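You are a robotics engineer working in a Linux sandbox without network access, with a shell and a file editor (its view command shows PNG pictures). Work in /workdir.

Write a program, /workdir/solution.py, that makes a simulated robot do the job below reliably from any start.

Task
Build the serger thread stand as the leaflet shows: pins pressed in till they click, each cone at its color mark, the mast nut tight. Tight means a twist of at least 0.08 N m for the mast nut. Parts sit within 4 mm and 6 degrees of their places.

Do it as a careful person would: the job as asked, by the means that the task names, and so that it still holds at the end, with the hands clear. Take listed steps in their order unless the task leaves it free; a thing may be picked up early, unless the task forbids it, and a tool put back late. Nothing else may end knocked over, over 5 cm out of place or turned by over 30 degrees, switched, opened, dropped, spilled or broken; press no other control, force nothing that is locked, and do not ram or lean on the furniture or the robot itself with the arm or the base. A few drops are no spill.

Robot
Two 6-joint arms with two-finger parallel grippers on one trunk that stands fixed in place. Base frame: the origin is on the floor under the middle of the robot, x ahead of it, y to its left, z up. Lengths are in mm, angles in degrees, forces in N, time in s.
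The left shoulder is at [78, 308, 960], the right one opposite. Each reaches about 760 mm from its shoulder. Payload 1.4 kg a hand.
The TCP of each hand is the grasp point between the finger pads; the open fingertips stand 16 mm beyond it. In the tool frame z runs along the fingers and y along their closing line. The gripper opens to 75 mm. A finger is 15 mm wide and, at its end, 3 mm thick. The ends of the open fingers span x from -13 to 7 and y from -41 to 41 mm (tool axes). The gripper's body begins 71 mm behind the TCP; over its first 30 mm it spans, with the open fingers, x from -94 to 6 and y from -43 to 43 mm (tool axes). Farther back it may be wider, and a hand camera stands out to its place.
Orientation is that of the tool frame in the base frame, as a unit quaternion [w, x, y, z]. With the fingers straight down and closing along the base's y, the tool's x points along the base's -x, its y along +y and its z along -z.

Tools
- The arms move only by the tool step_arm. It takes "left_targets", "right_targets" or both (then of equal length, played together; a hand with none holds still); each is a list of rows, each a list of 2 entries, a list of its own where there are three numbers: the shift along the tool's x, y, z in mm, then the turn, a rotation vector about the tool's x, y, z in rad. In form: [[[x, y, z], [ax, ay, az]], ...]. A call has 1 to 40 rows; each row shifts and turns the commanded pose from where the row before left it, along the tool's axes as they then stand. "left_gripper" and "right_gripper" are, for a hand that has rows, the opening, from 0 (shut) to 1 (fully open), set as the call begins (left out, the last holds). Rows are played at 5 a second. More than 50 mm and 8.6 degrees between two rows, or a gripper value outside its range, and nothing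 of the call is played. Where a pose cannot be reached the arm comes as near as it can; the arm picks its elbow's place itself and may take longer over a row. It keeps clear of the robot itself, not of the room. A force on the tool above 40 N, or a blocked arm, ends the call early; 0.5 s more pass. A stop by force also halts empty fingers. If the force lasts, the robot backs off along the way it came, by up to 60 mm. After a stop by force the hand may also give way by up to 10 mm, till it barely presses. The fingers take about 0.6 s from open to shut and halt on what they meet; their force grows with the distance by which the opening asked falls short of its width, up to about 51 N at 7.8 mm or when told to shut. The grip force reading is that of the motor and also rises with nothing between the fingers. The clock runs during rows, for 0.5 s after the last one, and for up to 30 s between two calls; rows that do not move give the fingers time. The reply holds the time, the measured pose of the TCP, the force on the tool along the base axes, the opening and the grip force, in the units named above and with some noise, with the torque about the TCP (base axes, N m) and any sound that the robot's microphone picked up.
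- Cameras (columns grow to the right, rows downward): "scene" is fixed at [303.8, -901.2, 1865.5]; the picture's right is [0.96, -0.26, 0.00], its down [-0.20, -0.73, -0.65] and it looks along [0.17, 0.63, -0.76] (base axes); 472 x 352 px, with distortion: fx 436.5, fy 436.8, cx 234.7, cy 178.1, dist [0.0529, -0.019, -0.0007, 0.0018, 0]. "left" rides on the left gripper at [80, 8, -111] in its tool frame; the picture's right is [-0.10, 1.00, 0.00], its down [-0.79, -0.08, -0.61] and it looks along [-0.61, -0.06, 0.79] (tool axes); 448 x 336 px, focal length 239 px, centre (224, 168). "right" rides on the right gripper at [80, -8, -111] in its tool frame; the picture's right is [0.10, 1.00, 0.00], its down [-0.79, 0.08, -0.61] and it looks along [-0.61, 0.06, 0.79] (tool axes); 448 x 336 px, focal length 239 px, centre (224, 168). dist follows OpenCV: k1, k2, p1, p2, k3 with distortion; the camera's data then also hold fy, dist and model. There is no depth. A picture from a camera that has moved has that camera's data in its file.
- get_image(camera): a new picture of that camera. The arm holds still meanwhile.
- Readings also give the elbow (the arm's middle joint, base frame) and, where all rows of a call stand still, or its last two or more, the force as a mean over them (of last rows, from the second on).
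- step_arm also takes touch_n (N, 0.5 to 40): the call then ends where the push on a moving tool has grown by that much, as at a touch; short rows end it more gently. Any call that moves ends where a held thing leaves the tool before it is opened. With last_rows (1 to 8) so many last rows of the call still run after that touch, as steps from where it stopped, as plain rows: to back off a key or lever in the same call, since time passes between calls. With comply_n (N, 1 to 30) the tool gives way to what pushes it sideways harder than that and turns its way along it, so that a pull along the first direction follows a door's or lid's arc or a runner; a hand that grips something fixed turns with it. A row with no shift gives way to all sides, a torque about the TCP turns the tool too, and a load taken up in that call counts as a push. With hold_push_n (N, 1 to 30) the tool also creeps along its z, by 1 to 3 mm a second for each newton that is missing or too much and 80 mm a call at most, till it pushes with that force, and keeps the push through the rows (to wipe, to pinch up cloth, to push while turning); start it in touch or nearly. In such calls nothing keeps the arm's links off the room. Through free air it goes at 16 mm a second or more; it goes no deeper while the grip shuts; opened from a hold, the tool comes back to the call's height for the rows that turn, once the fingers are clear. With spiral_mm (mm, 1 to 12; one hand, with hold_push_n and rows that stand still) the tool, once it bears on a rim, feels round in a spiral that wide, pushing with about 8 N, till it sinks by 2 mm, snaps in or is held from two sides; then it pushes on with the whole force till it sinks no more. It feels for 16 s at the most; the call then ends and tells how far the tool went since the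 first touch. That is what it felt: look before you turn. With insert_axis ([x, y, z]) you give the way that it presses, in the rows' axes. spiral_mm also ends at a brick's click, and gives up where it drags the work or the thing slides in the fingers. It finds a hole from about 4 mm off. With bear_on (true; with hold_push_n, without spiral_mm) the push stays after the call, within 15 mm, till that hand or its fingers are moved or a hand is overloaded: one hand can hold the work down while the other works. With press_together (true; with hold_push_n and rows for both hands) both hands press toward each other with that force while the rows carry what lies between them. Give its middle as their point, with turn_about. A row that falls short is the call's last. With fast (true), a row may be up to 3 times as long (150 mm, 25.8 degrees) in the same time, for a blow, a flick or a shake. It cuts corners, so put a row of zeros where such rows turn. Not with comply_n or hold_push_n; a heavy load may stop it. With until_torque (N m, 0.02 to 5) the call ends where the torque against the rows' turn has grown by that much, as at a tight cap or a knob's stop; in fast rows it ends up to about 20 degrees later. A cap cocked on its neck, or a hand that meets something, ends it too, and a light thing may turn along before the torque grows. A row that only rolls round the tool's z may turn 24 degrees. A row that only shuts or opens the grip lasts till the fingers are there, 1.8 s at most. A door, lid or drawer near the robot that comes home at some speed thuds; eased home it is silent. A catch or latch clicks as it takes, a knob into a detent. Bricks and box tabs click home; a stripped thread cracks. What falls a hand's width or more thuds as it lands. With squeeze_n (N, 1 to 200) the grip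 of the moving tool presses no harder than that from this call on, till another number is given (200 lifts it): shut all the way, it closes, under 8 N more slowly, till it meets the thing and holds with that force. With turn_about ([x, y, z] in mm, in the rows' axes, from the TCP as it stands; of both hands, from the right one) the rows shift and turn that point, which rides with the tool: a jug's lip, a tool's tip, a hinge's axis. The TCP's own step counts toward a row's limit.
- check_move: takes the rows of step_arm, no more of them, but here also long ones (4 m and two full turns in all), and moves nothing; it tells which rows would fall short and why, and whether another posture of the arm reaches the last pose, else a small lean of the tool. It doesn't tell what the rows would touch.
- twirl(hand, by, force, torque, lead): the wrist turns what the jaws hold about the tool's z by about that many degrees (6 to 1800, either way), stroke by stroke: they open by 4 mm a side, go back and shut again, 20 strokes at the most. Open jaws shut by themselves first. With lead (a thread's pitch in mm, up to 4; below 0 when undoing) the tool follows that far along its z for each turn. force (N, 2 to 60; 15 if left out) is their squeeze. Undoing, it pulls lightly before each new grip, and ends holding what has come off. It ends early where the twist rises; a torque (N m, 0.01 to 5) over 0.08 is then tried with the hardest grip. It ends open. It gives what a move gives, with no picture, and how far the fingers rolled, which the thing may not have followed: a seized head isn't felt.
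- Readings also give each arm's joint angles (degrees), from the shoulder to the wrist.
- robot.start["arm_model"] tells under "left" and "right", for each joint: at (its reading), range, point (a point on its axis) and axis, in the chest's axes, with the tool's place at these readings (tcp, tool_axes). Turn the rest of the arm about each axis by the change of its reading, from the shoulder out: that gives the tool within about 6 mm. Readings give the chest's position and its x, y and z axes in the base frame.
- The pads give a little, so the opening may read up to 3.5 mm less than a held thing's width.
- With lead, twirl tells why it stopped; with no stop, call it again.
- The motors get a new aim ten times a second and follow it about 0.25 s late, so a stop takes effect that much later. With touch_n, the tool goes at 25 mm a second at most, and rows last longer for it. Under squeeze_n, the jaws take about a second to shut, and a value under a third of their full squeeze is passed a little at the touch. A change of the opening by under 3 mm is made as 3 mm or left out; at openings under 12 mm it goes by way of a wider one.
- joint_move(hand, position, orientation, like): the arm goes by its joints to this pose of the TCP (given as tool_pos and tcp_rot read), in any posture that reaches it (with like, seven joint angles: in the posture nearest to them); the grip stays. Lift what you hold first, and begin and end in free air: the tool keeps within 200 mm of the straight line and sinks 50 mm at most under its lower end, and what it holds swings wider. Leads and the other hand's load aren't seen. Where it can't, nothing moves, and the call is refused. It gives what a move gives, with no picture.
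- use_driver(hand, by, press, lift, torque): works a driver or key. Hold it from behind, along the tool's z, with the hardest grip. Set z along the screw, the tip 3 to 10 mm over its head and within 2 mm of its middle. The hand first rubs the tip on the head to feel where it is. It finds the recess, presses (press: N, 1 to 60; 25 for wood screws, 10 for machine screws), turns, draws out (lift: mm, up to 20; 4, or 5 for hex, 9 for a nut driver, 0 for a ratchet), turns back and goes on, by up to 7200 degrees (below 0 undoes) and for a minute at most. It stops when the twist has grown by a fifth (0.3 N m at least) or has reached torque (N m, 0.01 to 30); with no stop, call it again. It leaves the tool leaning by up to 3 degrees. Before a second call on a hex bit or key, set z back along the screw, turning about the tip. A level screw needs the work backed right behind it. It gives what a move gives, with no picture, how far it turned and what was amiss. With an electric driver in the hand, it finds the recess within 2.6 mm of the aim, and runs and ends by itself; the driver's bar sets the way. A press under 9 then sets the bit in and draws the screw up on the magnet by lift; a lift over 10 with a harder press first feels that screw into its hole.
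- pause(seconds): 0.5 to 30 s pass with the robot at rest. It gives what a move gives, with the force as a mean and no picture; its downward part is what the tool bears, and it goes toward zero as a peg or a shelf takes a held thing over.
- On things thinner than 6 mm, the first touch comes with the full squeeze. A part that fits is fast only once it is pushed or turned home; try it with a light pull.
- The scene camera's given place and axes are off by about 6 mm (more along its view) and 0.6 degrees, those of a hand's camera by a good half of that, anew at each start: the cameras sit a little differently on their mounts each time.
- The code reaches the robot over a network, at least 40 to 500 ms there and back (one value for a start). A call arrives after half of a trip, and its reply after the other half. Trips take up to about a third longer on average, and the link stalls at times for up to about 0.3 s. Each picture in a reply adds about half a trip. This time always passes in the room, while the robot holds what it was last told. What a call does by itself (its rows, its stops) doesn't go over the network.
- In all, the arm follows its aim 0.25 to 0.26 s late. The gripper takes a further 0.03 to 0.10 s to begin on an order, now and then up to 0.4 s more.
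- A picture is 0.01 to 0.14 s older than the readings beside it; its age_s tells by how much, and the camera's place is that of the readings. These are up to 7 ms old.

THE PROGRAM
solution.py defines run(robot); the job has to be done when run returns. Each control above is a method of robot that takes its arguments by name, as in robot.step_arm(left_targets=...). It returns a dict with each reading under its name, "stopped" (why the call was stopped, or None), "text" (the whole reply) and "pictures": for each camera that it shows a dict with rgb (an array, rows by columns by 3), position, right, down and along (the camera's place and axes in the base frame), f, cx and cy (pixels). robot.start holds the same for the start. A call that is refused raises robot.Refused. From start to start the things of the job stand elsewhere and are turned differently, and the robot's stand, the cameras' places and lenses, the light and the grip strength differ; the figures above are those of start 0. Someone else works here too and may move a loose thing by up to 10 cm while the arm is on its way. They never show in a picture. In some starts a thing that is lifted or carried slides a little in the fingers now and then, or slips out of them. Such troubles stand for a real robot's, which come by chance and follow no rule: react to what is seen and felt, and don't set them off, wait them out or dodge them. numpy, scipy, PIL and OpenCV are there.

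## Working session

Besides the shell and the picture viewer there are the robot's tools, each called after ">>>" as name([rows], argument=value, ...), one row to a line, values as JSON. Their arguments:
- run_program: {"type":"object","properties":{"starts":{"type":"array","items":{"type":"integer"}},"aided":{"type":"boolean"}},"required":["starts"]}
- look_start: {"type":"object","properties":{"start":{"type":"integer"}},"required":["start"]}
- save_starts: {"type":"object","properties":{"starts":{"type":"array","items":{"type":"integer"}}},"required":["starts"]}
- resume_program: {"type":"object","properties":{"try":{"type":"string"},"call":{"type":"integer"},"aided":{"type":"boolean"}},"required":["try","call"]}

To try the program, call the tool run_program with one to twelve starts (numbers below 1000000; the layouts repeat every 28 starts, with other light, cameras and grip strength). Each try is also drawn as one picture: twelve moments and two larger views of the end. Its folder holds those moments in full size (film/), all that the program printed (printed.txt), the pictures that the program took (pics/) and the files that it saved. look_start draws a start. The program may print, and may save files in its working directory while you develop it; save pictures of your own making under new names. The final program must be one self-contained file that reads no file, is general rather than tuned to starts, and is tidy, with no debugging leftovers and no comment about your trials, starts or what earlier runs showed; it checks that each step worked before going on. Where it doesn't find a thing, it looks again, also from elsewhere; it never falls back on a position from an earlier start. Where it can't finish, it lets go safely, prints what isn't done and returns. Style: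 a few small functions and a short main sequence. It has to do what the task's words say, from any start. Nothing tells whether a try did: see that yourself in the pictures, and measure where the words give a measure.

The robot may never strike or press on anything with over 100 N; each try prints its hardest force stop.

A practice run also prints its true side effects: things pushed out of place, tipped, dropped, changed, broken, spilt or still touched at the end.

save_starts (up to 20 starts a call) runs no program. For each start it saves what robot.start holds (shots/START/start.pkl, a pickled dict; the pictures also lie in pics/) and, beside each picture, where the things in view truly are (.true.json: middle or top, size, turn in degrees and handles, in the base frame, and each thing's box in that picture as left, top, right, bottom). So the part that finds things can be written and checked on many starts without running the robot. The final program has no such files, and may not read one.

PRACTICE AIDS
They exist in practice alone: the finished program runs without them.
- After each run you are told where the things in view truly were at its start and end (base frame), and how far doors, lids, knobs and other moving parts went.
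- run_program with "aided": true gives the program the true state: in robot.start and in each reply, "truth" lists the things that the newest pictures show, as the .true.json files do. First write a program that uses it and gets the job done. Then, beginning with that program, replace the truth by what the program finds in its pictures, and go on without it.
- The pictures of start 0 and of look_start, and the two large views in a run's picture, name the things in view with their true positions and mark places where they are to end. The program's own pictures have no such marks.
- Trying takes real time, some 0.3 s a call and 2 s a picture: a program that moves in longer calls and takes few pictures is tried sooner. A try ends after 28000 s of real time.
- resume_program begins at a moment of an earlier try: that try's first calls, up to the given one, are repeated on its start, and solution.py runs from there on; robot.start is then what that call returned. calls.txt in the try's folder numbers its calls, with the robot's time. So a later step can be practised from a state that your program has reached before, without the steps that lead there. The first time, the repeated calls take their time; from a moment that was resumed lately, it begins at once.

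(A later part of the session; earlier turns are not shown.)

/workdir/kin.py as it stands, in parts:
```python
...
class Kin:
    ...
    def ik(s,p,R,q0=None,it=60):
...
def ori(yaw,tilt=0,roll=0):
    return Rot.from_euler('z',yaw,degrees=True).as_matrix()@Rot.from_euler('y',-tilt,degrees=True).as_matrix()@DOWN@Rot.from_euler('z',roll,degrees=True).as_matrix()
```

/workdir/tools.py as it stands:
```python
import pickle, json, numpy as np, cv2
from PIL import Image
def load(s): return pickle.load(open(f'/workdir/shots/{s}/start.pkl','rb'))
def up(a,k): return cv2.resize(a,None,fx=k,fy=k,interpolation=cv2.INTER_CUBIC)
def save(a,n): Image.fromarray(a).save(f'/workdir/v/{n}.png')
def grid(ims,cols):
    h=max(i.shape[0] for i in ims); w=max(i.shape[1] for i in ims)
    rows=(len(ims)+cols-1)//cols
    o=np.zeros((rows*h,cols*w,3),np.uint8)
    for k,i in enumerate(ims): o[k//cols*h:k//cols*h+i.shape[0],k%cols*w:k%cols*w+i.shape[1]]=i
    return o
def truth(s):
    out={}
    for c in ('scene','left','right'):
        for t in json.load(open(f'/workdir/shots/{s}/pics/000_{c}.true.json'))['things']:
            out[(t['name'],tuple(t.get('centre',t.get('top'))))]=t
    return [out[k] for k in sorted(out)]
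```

View /workdir/v/a.png

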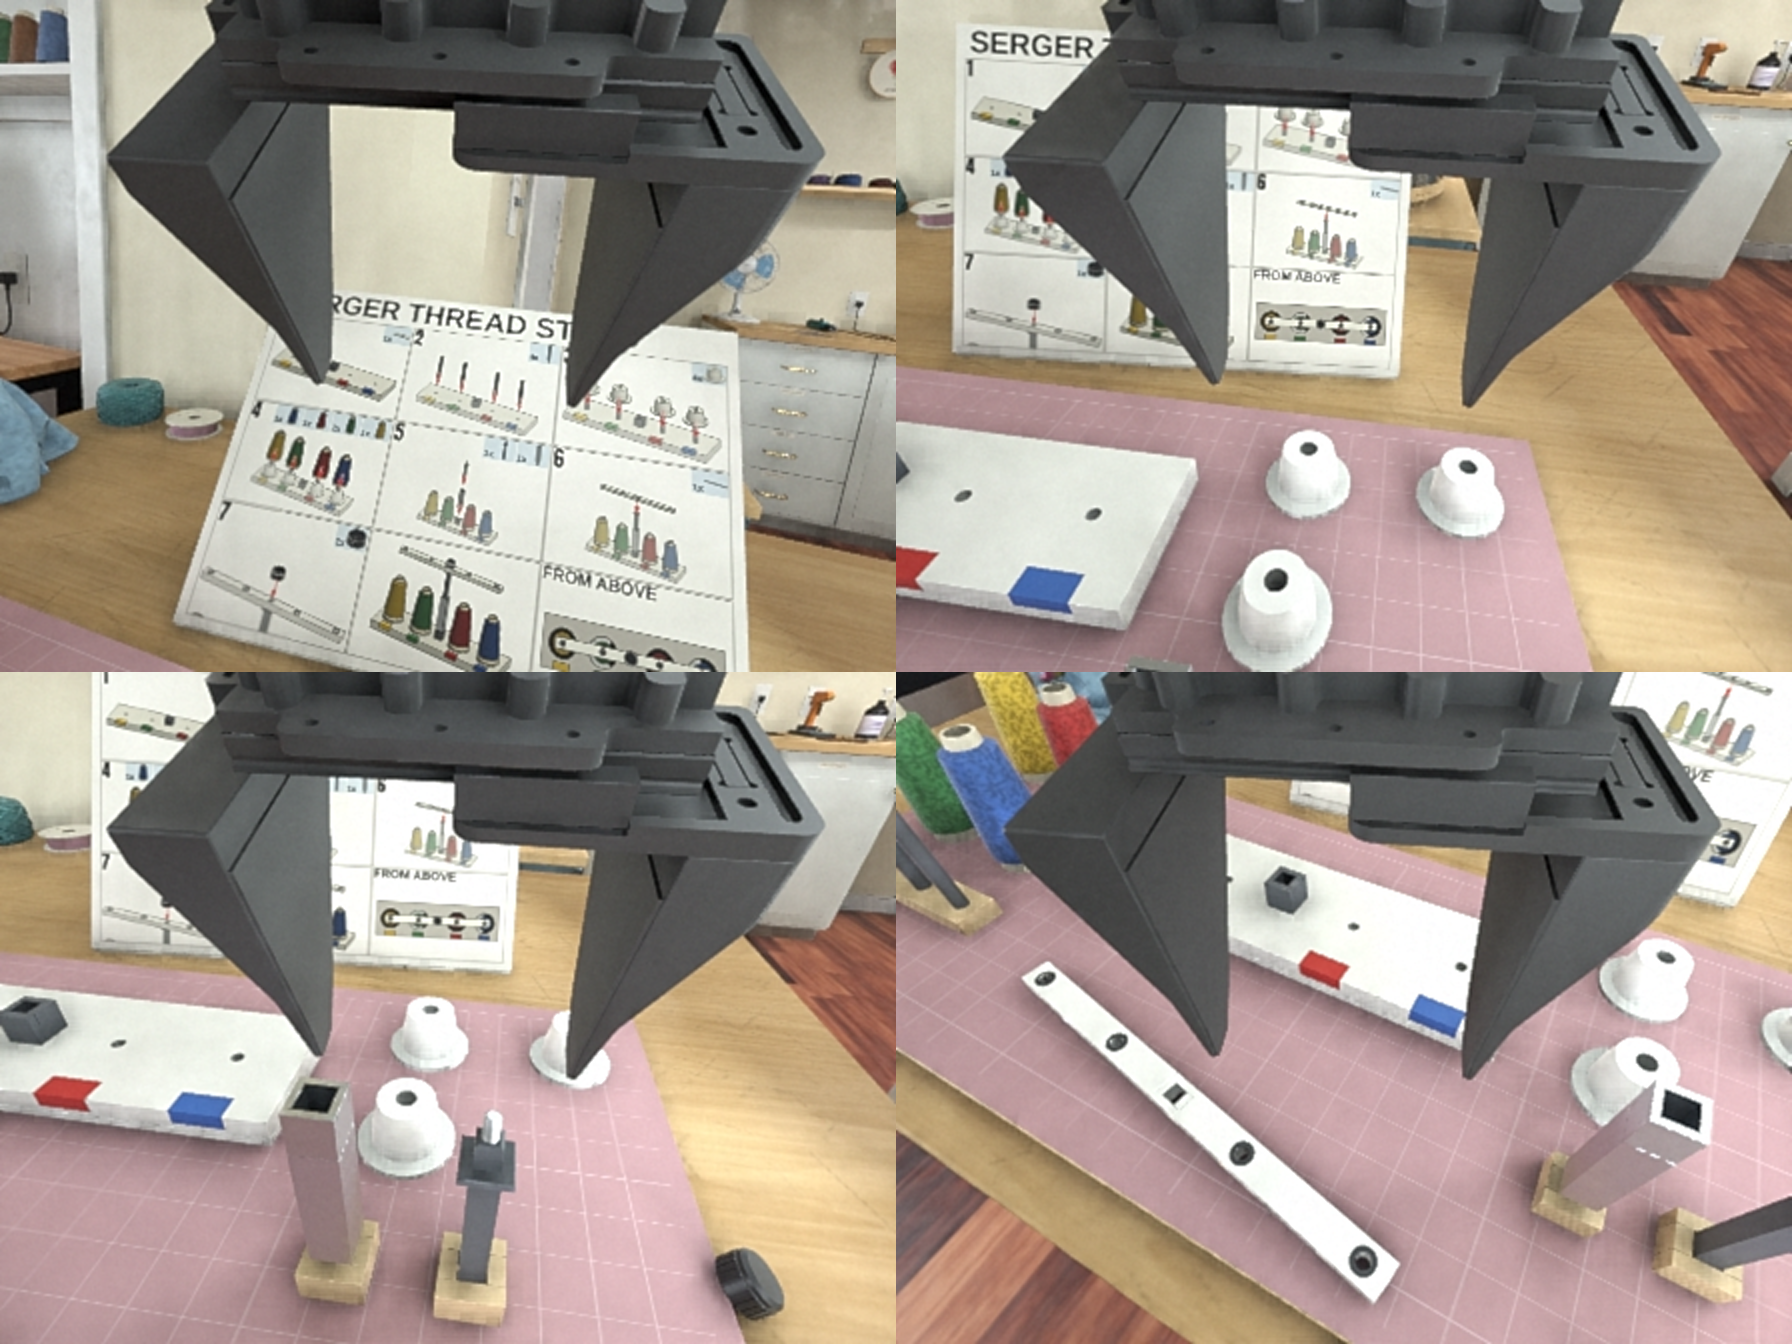

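View /workdir/v/b.png

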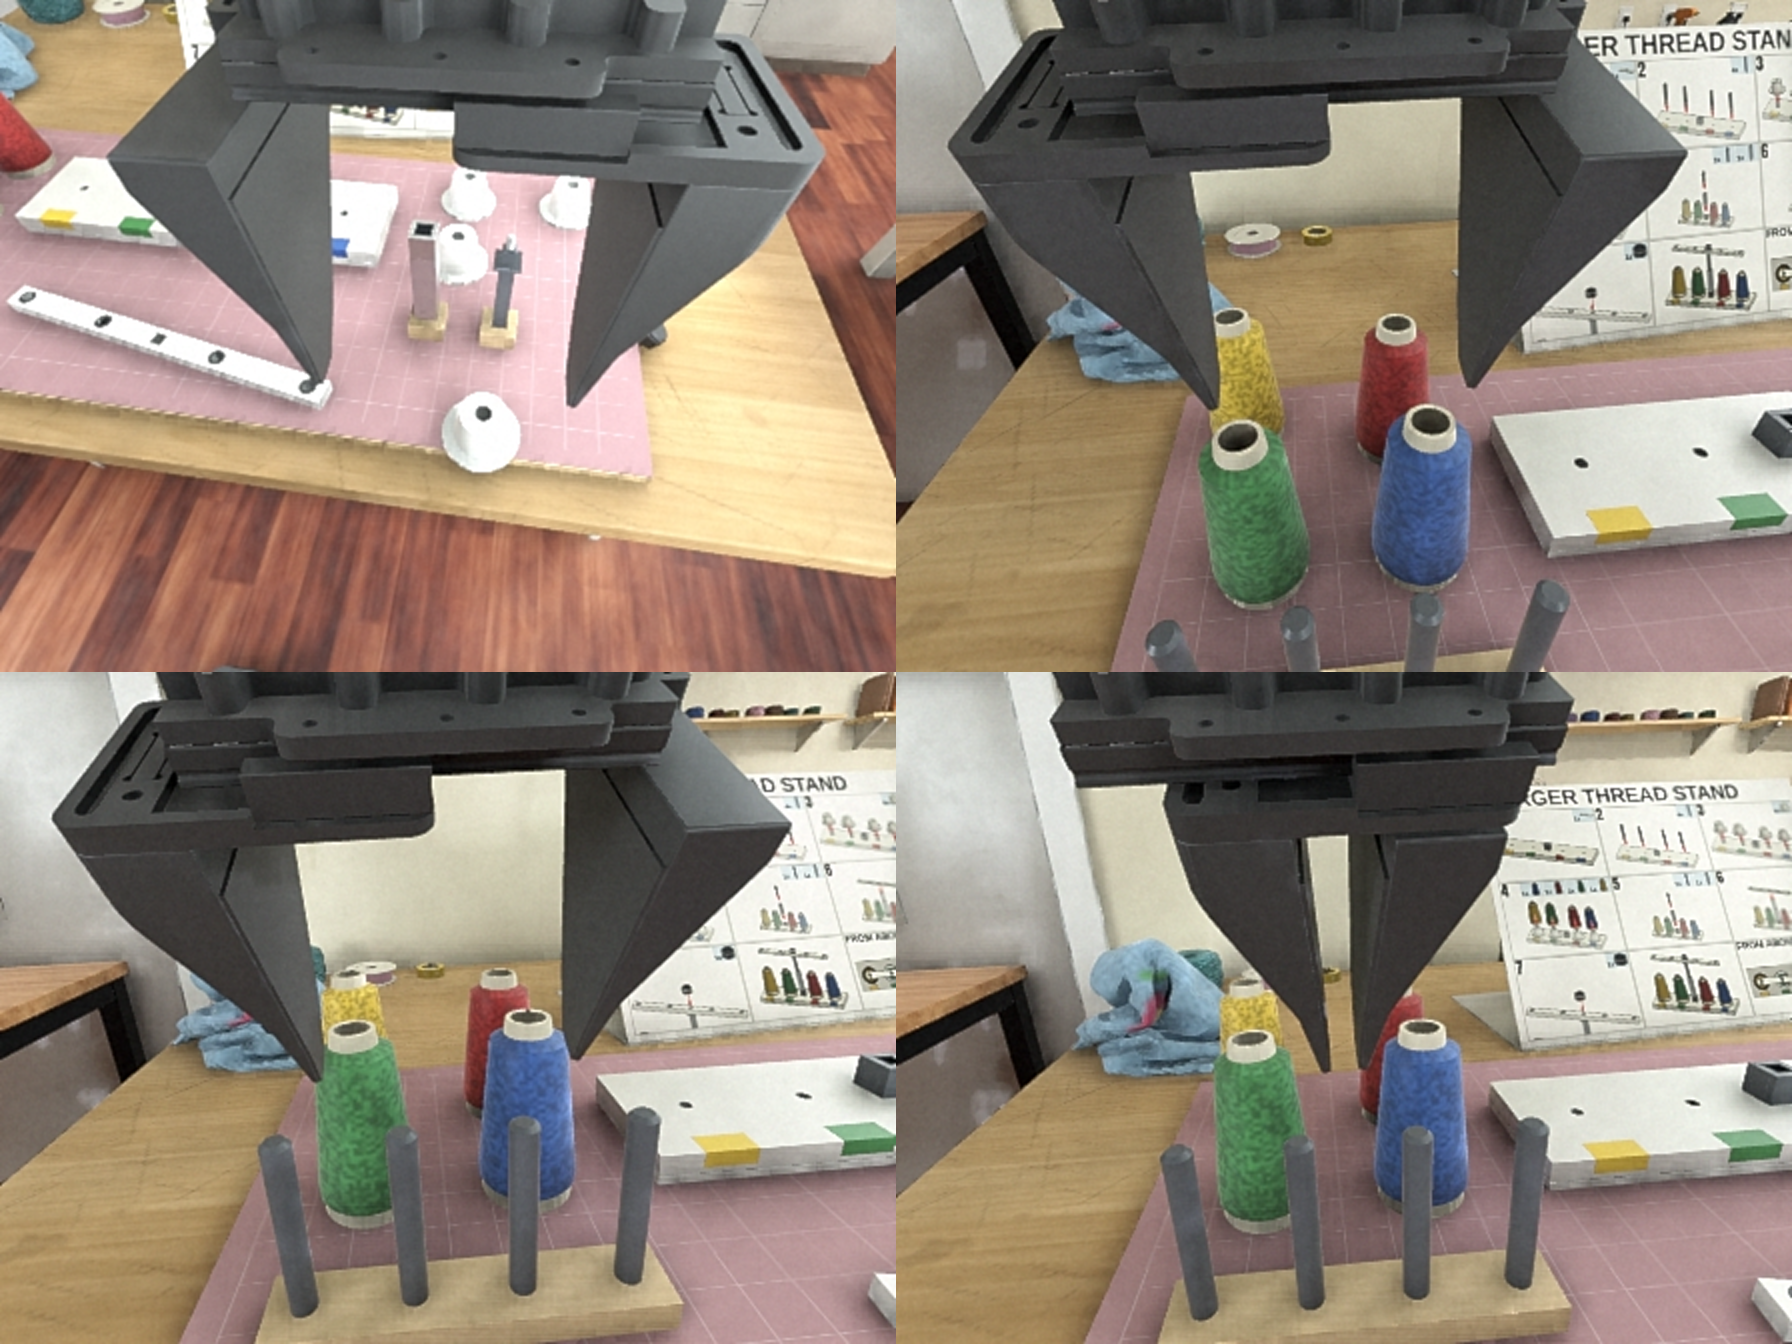

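```bash
cd /workdir; pip list 2>/dev/null; which gcc g++ cc; free -g; python3 -c "
from tools import *
for t in truth(20):
    if 'board' in t['name']: print(t)
for s in (2,5,24,9,1):
  for t in truth(s):
    if t['tilt'] or t['foot_top_z'][0]<750: print(s,t)
for s in range(28):
  d=load(s)['pictures']; print(s,d['left']['f'],d['right']['f'],d['left']['rgb'].shape,d['scene']['rgb'].shape, d['left'].get('dist'))
save(grid([load(s)['pictures']['scene']['rgb'] for s in range(12,28)],4),'b')
"
```

```text
               total        used        free      shared  buff/cache   available
Mem:               3           0           3           0           0           3
Swap:              0           0           0
{'name': 'thread stand project board', 'centre': [515.0, -20.0, 754.0], 'size': [840.0, 350.0, 29.0], 'yaw': -90.0, 'tilt': 0, 'foot_top_z': [740.0, 769.0], 'box': [57, 47, 448, 245]}
2 {'name': 'cone holder', 'centre': [663.0, -268.0, 763.0], 'size': [58.0, 55.0, 34.0], 'yaw': -150.0, 'tilt': 13, 'foot_top_z': [738.0, 789.0]}
2 {'name': 'serger cone', 'centre': [740.0, 326.0, 763.0], 'size': [56.0, 53.0, 105.0], 'yaw': 83.0, 'tilt': 95, 'foot_top_z': [721.0, 806.0], 'box': [367, 248, 395, 280]}
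5 {'name': 'mast nut', 'centre': [445.0, -457.0, 753.0], 'size': [27.0, 27.0, 16.0], 'yaw': 6.0, 'tilt': 90, 'foot_top_z': [734.0, 772.0], 'box': [54, 121, 74, 139]}
5 {'name': 'serger cone', 'centre': [735.0, 322.0, 763.0], 'size': [56.0, 53.0, 105.0], 'yaw': 79.0, 'tilt': 95, 'foot_top_z': [724.0, 803.0], 'box': [433, 224, 448, 260]}
24 {'name': 'mast nut', 'centre': [422.0, -427.0, 748.0], 'size': [27.0, 27.0, 16.0], 'yaw': 74.0, 'tilt': 180, 'foot_top_z': [740.0, 756.0], 'box': [75, 98, 98, 119]}
24 {'name': 'serger cone', 'centre': [718.0, 368.0, 792.0], 'size': [56.0, 53.0, 105.0], 'yaw': 63.0, 'tilt': 0, 'foot_top_z': [740.0, 845.0], 'box': [426, 247, 448, 281]}
9 {'name': 'cone holder', 'centre': [619.0, -343.0, 757.0], 'size': [58.0, 55.0, 34.0], 'yaw': 61.0, 'tilt': 0, 'foot_top_z': [740.0, 774.0]}
1 {'name': 'cone holder', 'centre': [711.0, -370.0, 763.0], 'size': [58.0, 55.0, 34.0], 'yaw': 132.0, 'tilt': 14, 'foot_top_z': [737.0, 789.0], 'box': [244, 240, 266, 258]}
0 239.1 239.1 (336, 448, 3) (352, 472, 3) None
1 239.1 239.1 (336, 448, 3) (352, 472, 3) None
2 239.1 239.1 (336, 448, 3) (352, 472, 3) None
3 239.1 239.1 (336, 448, 3) (352, 472, 3) None
4 239.1 239.1 (336, 448, 3) (352, 472, 3) None
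5 239.1 239.1 (336, 448, 3) (352, 472, 3) None
6 239.1 239.1 (336, 448, 3) (352, 472, 3) None
7 239.1 239.1 (336, 448, 3) (352, 472, 3) None
8 239.1 239.1 (336, 448, 3) (352, 472, 3) None
9 239.1 239.1 (336, 448, 3) (352, 472, 3) None
10 239.1 239.1 (336, 448, 3) (352, 472, 3) None
11 239.1 239.1 (336, 448, 3) (352, 472, 3) None
12 239.1 239.1 (336, 448, 3) (352, 472, 3) None
13 239.1 239.1 (336, 448, 3) (352, 472, 3) None
14 239.1 239.1 (336, 448, 3) (352, 472, 3) None
15 239.1 239.1 (336, 448, 3) (352, 472, 3) None
16 239.1 239.1 (336, 448, 3) (352, 472, 3) None
17 239.1 239.1 (336, 448, 3) (352, 472, 3) None
18 239.1 239.1 (336, 448, 3) (352, 472, 3) None
19 239.1 239.1 (336, 448, 3) (352, 472, 3) None
20 239.1 239.1 (336, 448, 3) (352, 472, 3) None
21 239.1 239.1 (336, 448, 3) (352, 472, 3) None
22 239.1 239.1 (336, 448, 3) (352, 472, 3) None
23 239.1 239.1 (336, 448, 3) (352, 472, 3) None
24 239.1 239.1 (336, 448, 3) (352, 472, 3) None
25 239.1 239.1 (336, 448, 3) (352, 472, 3) None
26 239.1 239.1 (336, 448, 3) (352, 472, 3) None
27 239.1 239.1 (336, 448, 3) (352, 472, 3) Nonewhich: no gcc in (/usr/local/sbin:/usr/local/bin:/usr/sbin:/usr/bin:/sbin:/bin)
which: no g++ in (/usr/local/sbin:/usr/local/bin:/usr/sbin:/usr/bin:/sbin:/bin)
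which: no cc in (/usr/local/sbin:/usr/local/bin:/usr/sbin:/usr/bin:/sbin:/bin)
```

View /workdir/v/b.png

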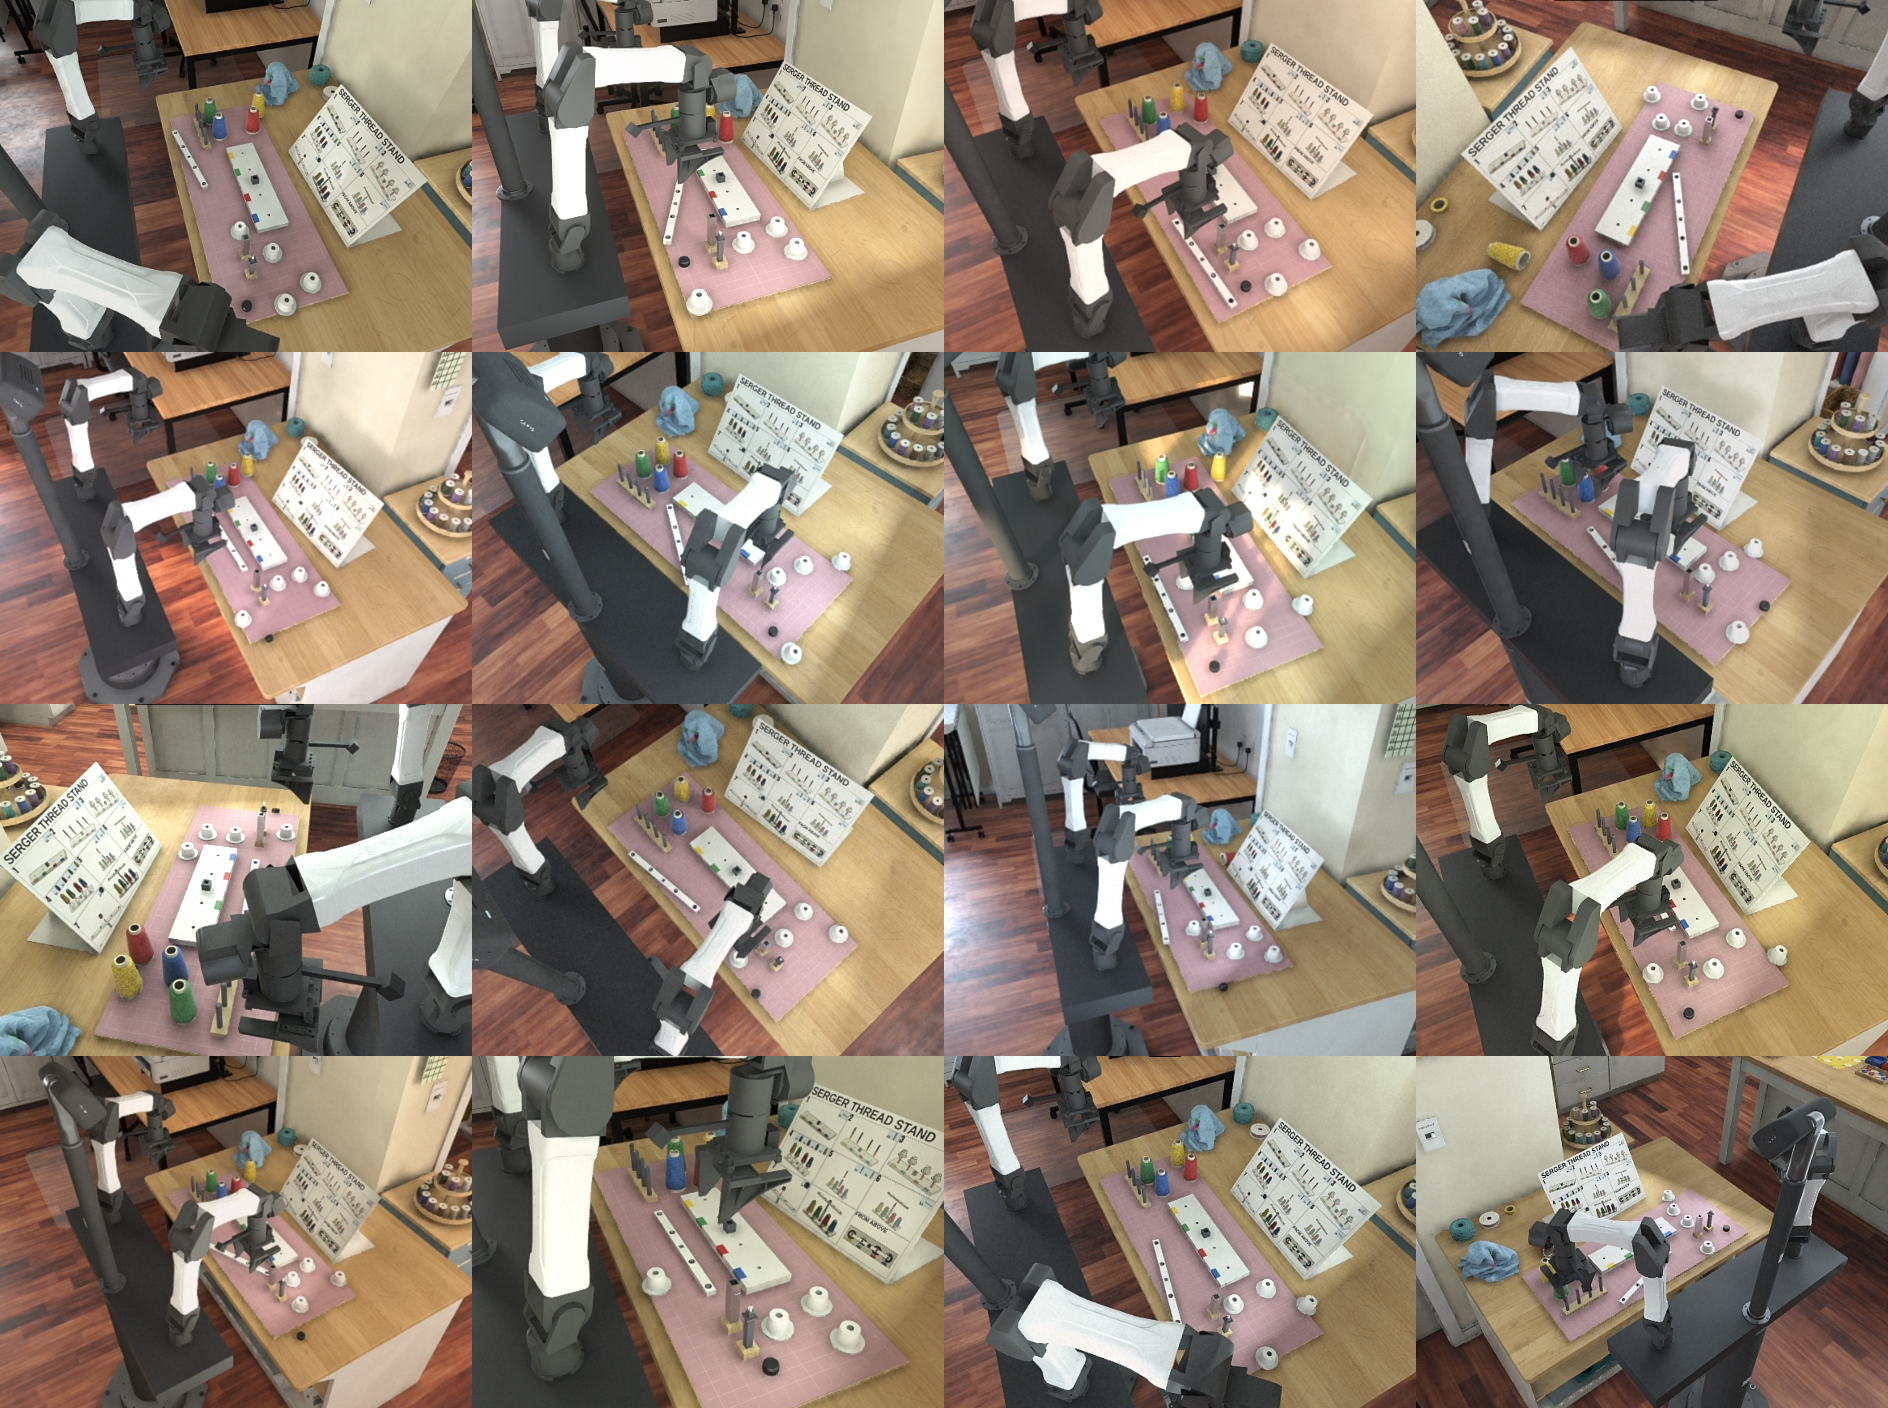

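```bash
cd /workdir; cat >> tools.py <<'E'
def origin(s):
    for t in truth(s):
        if t['name']=='steel mast': return np.array([t['centre'][0]+65,t['centre'][1]+240,751.])
def proj(c,P):
    d=np.asarray(P,float)-c['position']; z=d@c['along']; x=d@c['right']/z; y=d@c['down']/z
    if c.get('dist') is not None:
        k1,k2,p1,p2,k3=c['dist']; r=x*x+y*y; g=1+k1*r+k2*r*r
        x,y=x*g+2*p1*x*y+p2*(r+2*x*x),y*g+p1*(r+2*y*y)+2*p2*x*y
    return np.stack([c['cx']+c['f']*x,c['cy']+c.get('fy',c['f'])*y],-1)
def rect(c,x0,x1,y0,y1,z,k=1):
    X,Y=np.meshgrid(np.arange(x1,x0,-1/k),np.arange(y1,y0,-1/k),indexing='ij')
    uv=proj(c,np.stack([X,Y,X*0+z],-1)).astype(np.float32)-.5
    return cv2.remap(c['rgb'],uv[...,0],uv[...,1],cv2.INTER_CUBIC)
E
python3 -c "
from tools import *
ims=[]
for s in (0,1,4,6,11,12,15,16,21,23,24,25,26,27,5):
    o=origin(s); im=rect(load(s)['pictures']['scene'],o[0]-200,o[0]+200,o[1]-300,o[1]+300,767)
    im=im.copy(); cv2.putText(im,str(s),(5,25),0,1,(255,255,0),2); cv2.line(im,(0,150),(600,150),(255,0,0));cv2.line(im,(300,0),(300,400),(255,0,0)); ims.append(im)
save(grid(ims,3),'a')
"
```

```text
(no output)
```

View /workdir/v/a.png

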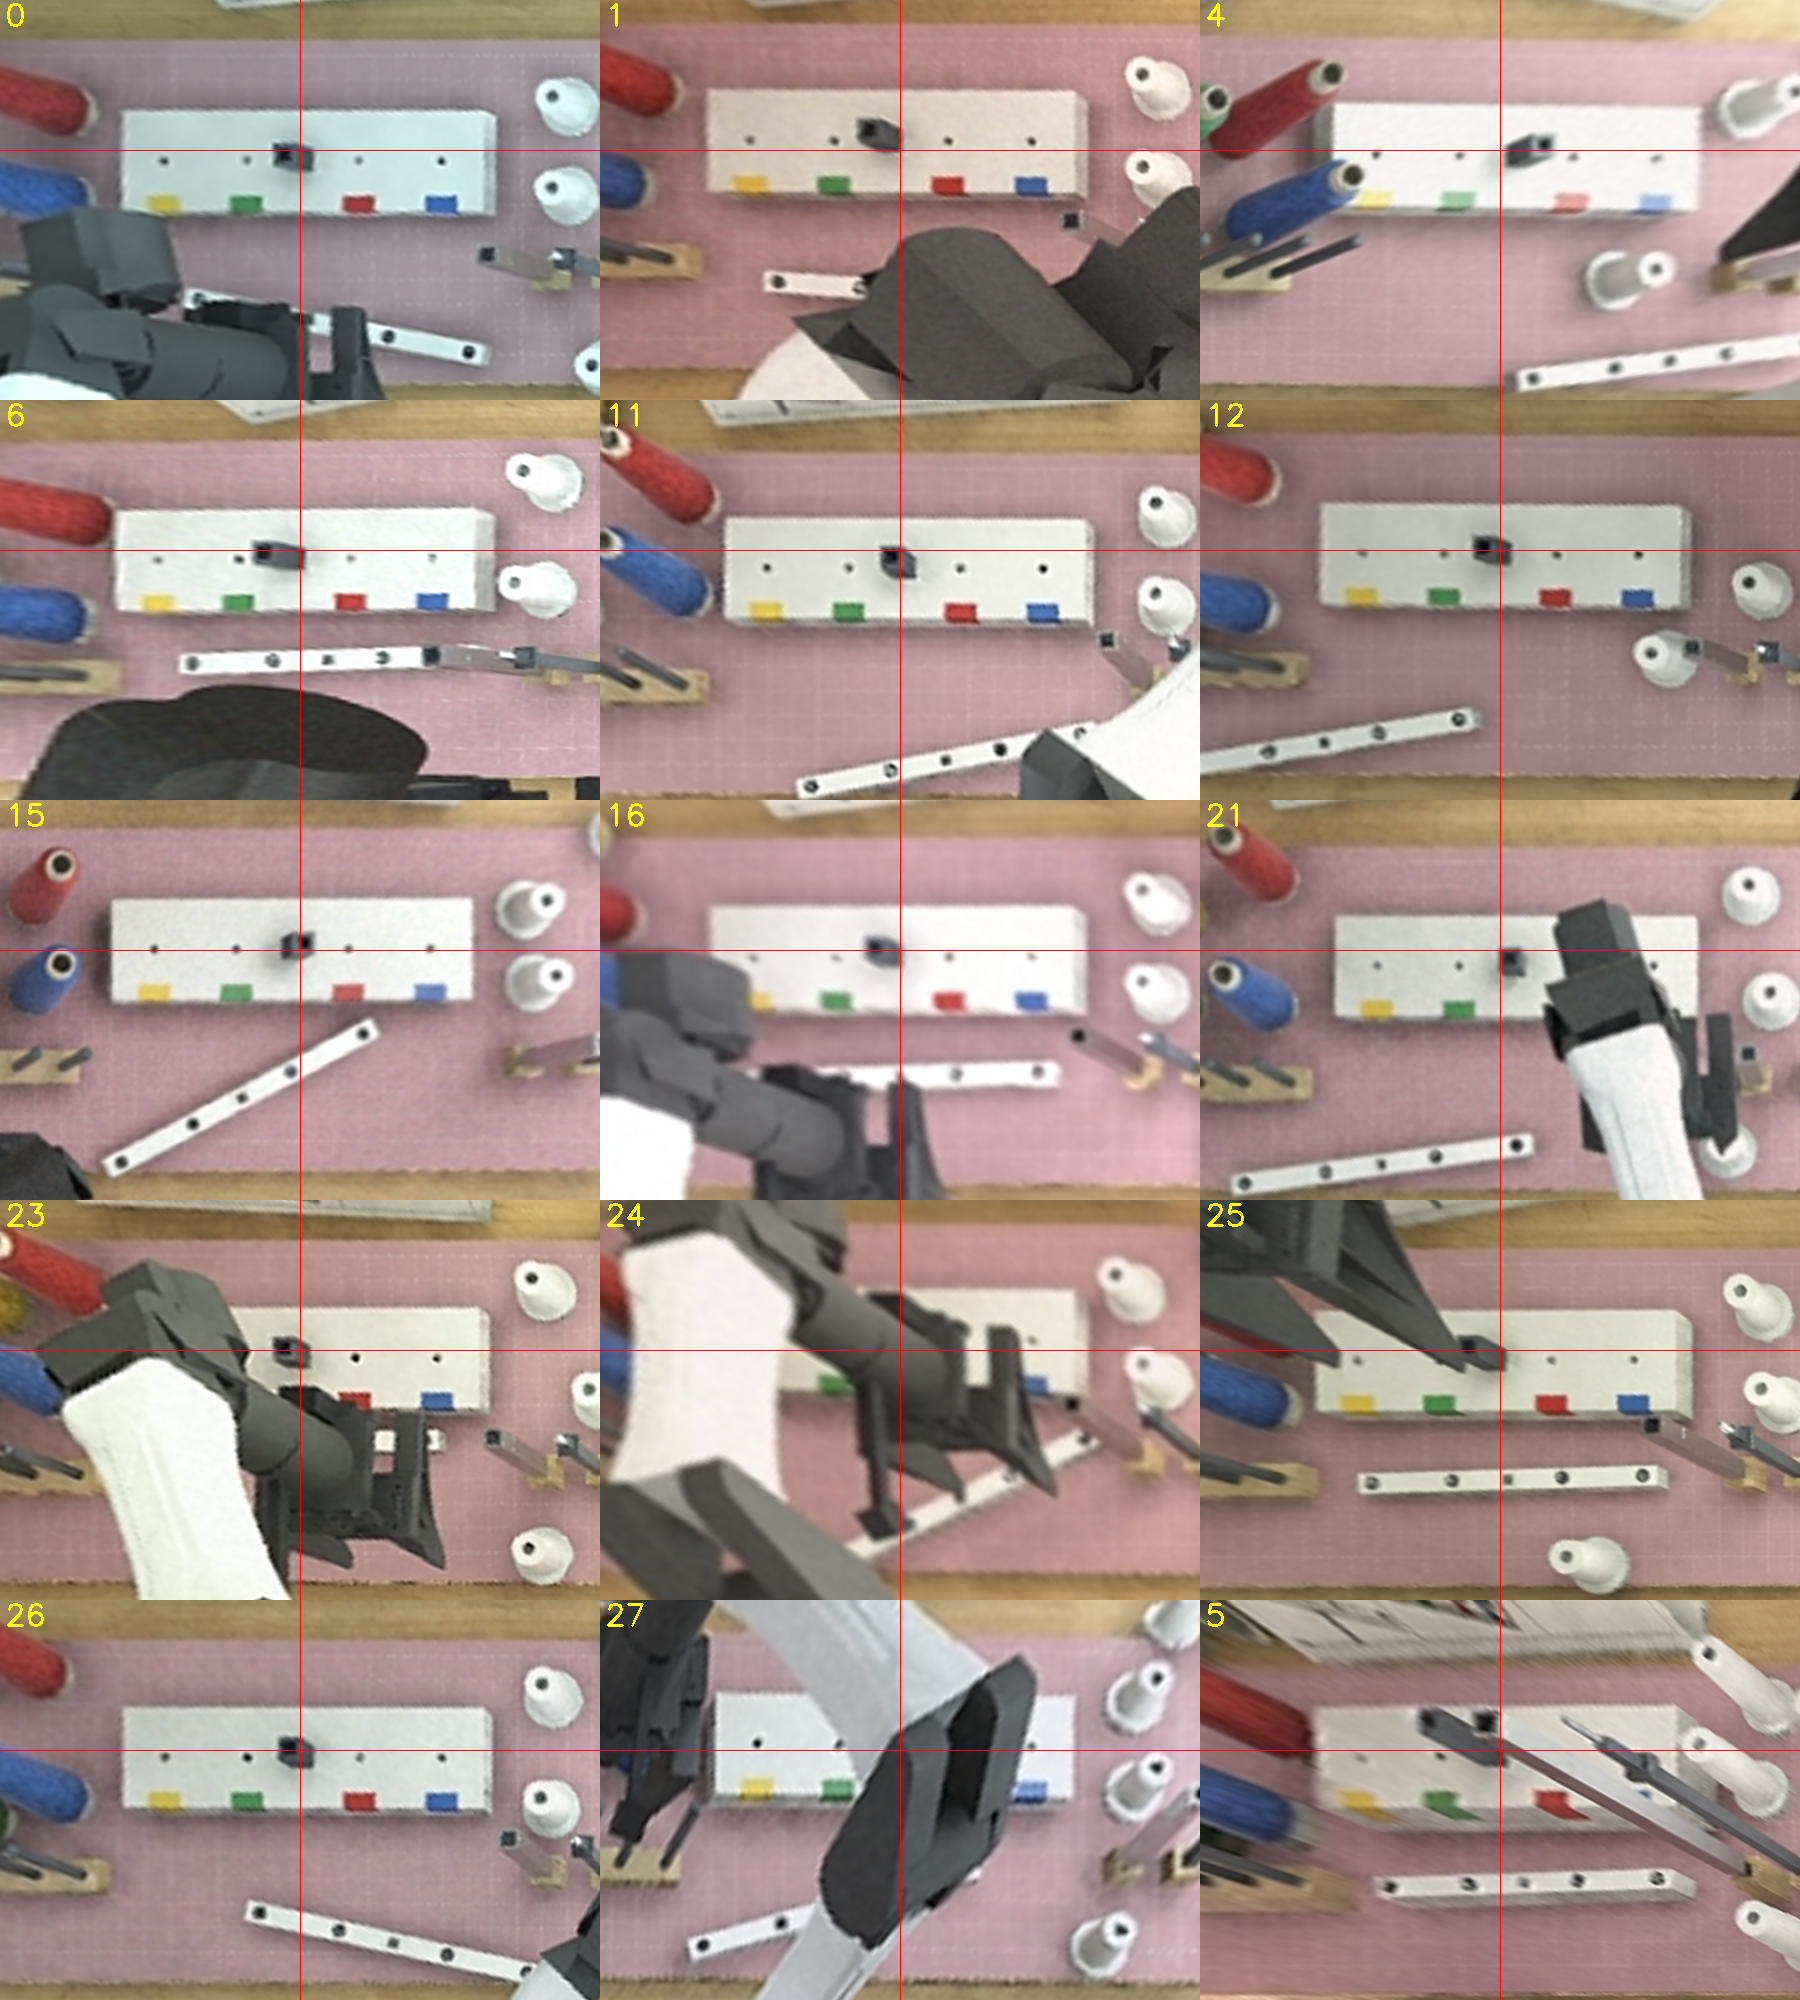

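```bash
cd /workdir; (cat kin.py; cat <<'E'
import pickle
def quat(R):
    x,y,z,w=Rot.from_matrix(R).as_quat(); return [w,x,y,z]
def run(robot):
    log=[]
    K={h:Kin(robot.start,h) for h in ('left','right')}
    m=[t for t in robot.start['truth'] if t['name']=='steel mast'][0]['centre']
    o=np.array([m[0]+65,m[1]+240,751.])
    rng=np.random.default_rng(1)
    def go(h,p,R,q):
        return robot.joint_move(hand=h,position=list(map(float,p)),orientation=quat(R),like=[q[0],q[1],0,*q[2:]])
    def park(h):
        s=1 if h=='left' else -1
        R=ori(s*40,10); p=np.array([280,s*480,1020.]); q,e=K[h].ik(p,R,[0,40,90,40,90,0]); go(h,p,R,q)
    park('left');park('right')
    for h in ('left','right'):
        s=1 if h=='left' else -1
        n=0; first=None
        while n<36:
            tgt=o+[rng.uniform(-40,90),s*rng.uniform(-100,260),16]
            az=np.degrees(np.arctan2(tgt[1]-s*300,tgt[0]-60))
            R=ori(az+rng.uniform(-20,20),rng.uniform(-10,42),rng.uniform(-60,60) if n%3==0 else 0)
            look=R@np.array([-.61,0,.79]); down=R@np.array([-.79,0,-.61])
            d=look-down*rng.uniform(.15,.5); d/=np.linalg.norm(d)
            cam=tgt-d*rng.uniform(200,380)
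            p=cam-R@np.array([80,8*s,-111])
            if p[2]<905 or cam[2]<920 or p[2]>1060 or np.hypot(p[0]-60,p[1]-s*300)<230 or cam[0]<220: continue
            q,e=K[h].ik(p,R,[0,40,90,40,90,0])
            if e>.5 or q[2]<25 or (q<K[h].rng[:,0]+3).any() or (q>K[h].rng[:,1]-3).any(): continue
            if n==1: first=(p,R,q)
            if n%6==5: p,R,q=first
            try: r=go(h,p,R,q)
            except robot.Refused as x:
                print('refused',x); n+=1; continue
            robot.pause(seconds=0.5)
            r2=robot.get_image(camera=h)
            log.append((h,p,R,r,r2)); n+=1
        park(h)
    pickle.dump(log,open('log.pkl','wb'))
E
) > solution.py
```

```text
(no output)
```

>>> run_program(starts=[0,25,7], aided=true)

```text
start 0: the program ran to its end; ended at 207 s after 220 calls; force stops 0; side effects: none; picture: runs/005_start0/film.png
truly, at the start (base frame, mm): cone holder middle [580.0, -275.0, 768.0], turned -90.0 degrees; serger cone middle [688.0, 341.0, 803.0], turned -170.0 degrees; cone holder middle [406.0, -315.0, 768.0], turned -63.0 degrees; serger cone middle [575.0, 325.0, 803.0], turned -90.0 degrees; cone holder middle [670.0, -275.0, 768.0], turned -90.0 degrees; serger cone middle [665.0, 233.0, 803.0], turned -90.0 degrees; cone holder middle [671.0, -379.0, 768.0], turned -176.0 degrees; serger cone middle [575.0, 233.0, 803.0], turned -90.0 degrees; steel mast middle [500.0, -260.0, 806.0], turned -90.0 degrees; mast extension middle [500.0, -320.0, 807.0], turned -90.0 degrees; thread guide bar middle [447.0, -44.0, 757.0], turned 79.0 degrees; spool pin middle [495.0, 345.0, 799.0], turned -90.0 degrees; spool pin middle [495.0, 299.0, 799.0], turned -90.0 degrees; spool pin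 middle [495.0, 253.0, 799.0], turned -90.0 degrees; spool pin middle [495.0, 207.0, 799.0], turned -90.0 degrees; mast nut middle [520.0, -449.0, 754.0], turned 36.0 degrees
truly, at the end (base frame, mm): cone holder middle [580.0, -275.0, 768.0], turned -90.0 degrees; serger cone middle [688.0, 341.0, 803.0], turned -170.0 degrees; cone holder middle [406.0, -315.0, 768.0], turned -63.0 degrees; serger cone middle [575.0, 325.0, 803.0], turned -90.0 degrees; cone holder middle [670.0, -275.0, 768.0], turned -90.0 degrees; serger cone middle [665.0, 233.0, 803.0], turned -90.0 degrees; cone holder middle [671.0, -379.0, 768.0], turned -176.0 degrees; serger cone middle [587.0, 198.0, 803.0], turned -90.0 degrees; steel mast middle [500.0, -260.0, 806.0], turned -90.0 degrees; mast extension middle [500.0, -320.0, 807.0], turned -90.0 degrees; thread guide bar middle [447.0, -44.0, 757.0], turned 79.0 degrees; spool pin middle [495.0, 345.0, 799.0], turned -90.0 degrees; spool pin middle [495.0, 299.0, 799.0], turned -90.0 degrees; spool pin middle [495.0, 253.0, 799.0], turned -90.0 degrees; spool pin middle [495.0, 207.0, 799.0], turned -90.0 degrees; mast nut middle [520.0, -449.0, 754.0], turned 36.0 degrees

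start 25: the program ran to its end; ended at 252 s after 220 calls; force stops 0; side effects: none; picture: runs/005_start25/film.png
truly, at the start (base frame, mm): cone holder middle [424.0, -295.0, 768.0], turned -30.0 degrees; serger cone middle [552.0, 295.0, 803.0], turned 115.0 degrees; cone holder middle [260.0, -104.0, 768.0], turned -33.0 degrees; serger cone middle [455.0, 310.0, 803.0], turned 110.0 degrees; cone holder middle [520.0, -275.0, 768.0], turned -90.0 degrees; serger cone middle [497.0, 215.0, 803.0], turned 179.0 degrees; cone holder middle [520.0, -367.0, 768.0], turned -90.0 degrees; serger cone middle [425.0, 233.0, 803.0], turned -90.0 degrees; steel mast middle [350.0, -260.0, 806.0], turned -90.0 degrees; mast extension middle [350.0, -320.0, 807.0], turned -90.0 degrees; thread guide bar middle [345.0, -20.0, 757.0], turned -89.0 degrees; spool pin middle [345.0, 345.0, 799.0], turned -90.0 degrees; spool pin middle [345.0, 299.0, 799.0], turned -90.0 degrees; spool pin middle [345.0, 253.0, 799.0], turned -90.0 degrees; spool pin middle [345.0, 207.0, 799.0], turned -90.0 degrees; mast nut middle [369.0, -366.0, 759.0], turned 5.0 degrees
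truly, at the end (base frame, mm): cone holder middle [424.0, -295.0, 768.0], turned -30.0 degrees; serger cone middle [552.0, 295.0, 803.0], turned 115.0 degrees; cone holder middle [260.0, -104.0, 768.0], turned -33.0 degrees; serger cone middle [455.0, 310.0, 803.0], turned 110.0 degrees; cone holder middle [520.0, -275.0, 768.0], turned -90.0 degrees; serger cone middle [497.0, 215.0, 803.0], turned 179.0 degrees; cone holder middle [520.0, -367.0, 768.0], turned -90.0 degrees; serger cone middle [425.0, 233.0, 803.0], turned -90.0 degrees; steel mast middle [350.0, -260.0, 806.0], turned -90.0 degrees; mast extension middle [350.0, -320.0, 807.0], turned -90.0 degrees; thread guide bar middle [345.0, -20.0, 757.0], turned -89.0 degrees; spool pin middle [345.0, 345.0, 799.0], turned -90.0 degrees; spool pin middle [345.0, 299.0, 799.0], turned -90.0 degrees; spool pin middle [345.0, 253.0, 799.0], turned -90.0 degrees; spool pin middle [345.0, 207.0, 799.0], turned -90.0 degrees; mast nut middle [369.0, -366.0, 759.0], turned 5.0 degrees

start 7: the program ran to its end; ended at 265 s after 220 calls; force stops 0; side effects: none; picture: runs/005_start7/film.png
truly, at the start (base frame, mm): cone holder middle [480.0, -125.0, 768.0], turned -90.0 degrees; serger cone middle [737.0, 463.0, 763.0], turned -97.0 degrees; cone holder middle [309.0, -142.0, 768.0], turned -104.0 degrees; serger cone middle [475.0, 475.0, 803.0], turned -90.0 degrees; cone holder middle [570.0, -125.0, 768.0], turned -90.0 degrees; serger cone middle [594.0, 378.0, 803.0], turned 77.0 degrees; cone holder middle [656.0, -132.0, 764.0], turned 96.0 degrees; serger cone middle [475.0, 383.0, 803.0], turned -90.0 degrees; steel mast middle [400.0, -110.0, 806.0], turned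 -90.0 degrees; mast extension middle [400.0, -170.0, 807.0], turned -90.0 degrees; thread guide bar middle [395.0, 130.0, 757.0], turned -89.0 degrees; spool pin middle [395.0, 495.0, 799.0], turned -90.0 degrees; spool pin middle [395.0, 449.0, 799.0], turned -90.0 degrees; spool pin middle [395.0, 403.0, 799.0], turned -90.0 degrees; spool pin middle [395.0, 357.0, 799.0], turned -90.0 degrees; mast nut middle [378.0, -268.0, 759.0], turned 104.0 degrees
truly, at the end (base frame, mm): cone holder middle [480.0, -125.0, 768.0], turned -90.0 degrees; serger cone middle [737.0, 463.0, 763.0], turned -97.0 degrees; serger cone middle [475.0, 475.0, 803.0], turned -90.0 degrees; cone holder middle [570.0, -125.0, 768.0], turned -90.0 degrees; serger cone middle [594.0, 378.0, 803.0], turned 77.0 degrees; cone holder middle [656.0, -132.0, 764.0], turned 96.0 degrees; serger cone middle [475.0, 383.0, 803.0], turned -90.0 degrees; steel mast middle [400.0, -110.0, 806.0], turned -90.0 degrees; mast extension middle [400.0, -170.0, 807.0], turned -90.0 degrees; thread guide bar middle [395.0, 130.0, 757.0], turned -89.0 degrees; spool pin middle [395.0, 495.0, 799.0], turned -90.0 degrees; spool pin middle [395.0, 449.0, 799.0], turned -90.0 degrees; spool pin middle [395.0, 403.0, 799.0], turned -90.0 degrees; spool pin middle [395.0, 357.0, 799.0], turned -90.0 degrees; mast nut middle [378.0, -268.0, 759.0], turned 104.0 degrees
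```

```bash
cd /workdir; cat > ov.py <<'E'
from tools import *
import sys
def rectpts(x0,x1,y0,y1,z): return np.array([[x0,y0,z],[x1,y0,z],[x1,y1,z],[x0,y1,z],[x0,y0,z]],float)
def overlay(c,o,k=2):
    im=up(c['rgb'],k).copy()
    for P in [rectpts(-175,175,-420,420,0),rectpts(-5,95,-180,180,16)]+[rectpts(42,48,y-3,y+3,16) for y in (-138,-56,56,138)]:
        Q=np.concatenate([np.linspace(a,b,30) for a,b in zip(P[:-1],P[1:])])+o
        Q=Q[(Q-c['position'])@c['along']>20]
        for u,v in proj(c,Q)*k:
            if 0<u<im.shape[1] and 0<v<im.shape[0]: cv2.circle(im,(int(u),int(v)),1,(255,0,0),-1)
    return im[::-1,::-1]
if __name__=='__main__':
    L=pickle.load(open('runs/005_start0/log.pkl','rb'))
    save(grid([overlay(l[4]['pictures'][l[0]],origin(0),1) for l in L[::3]],4),'a')
E
python3 ov.py
```

```text
(no output)
```

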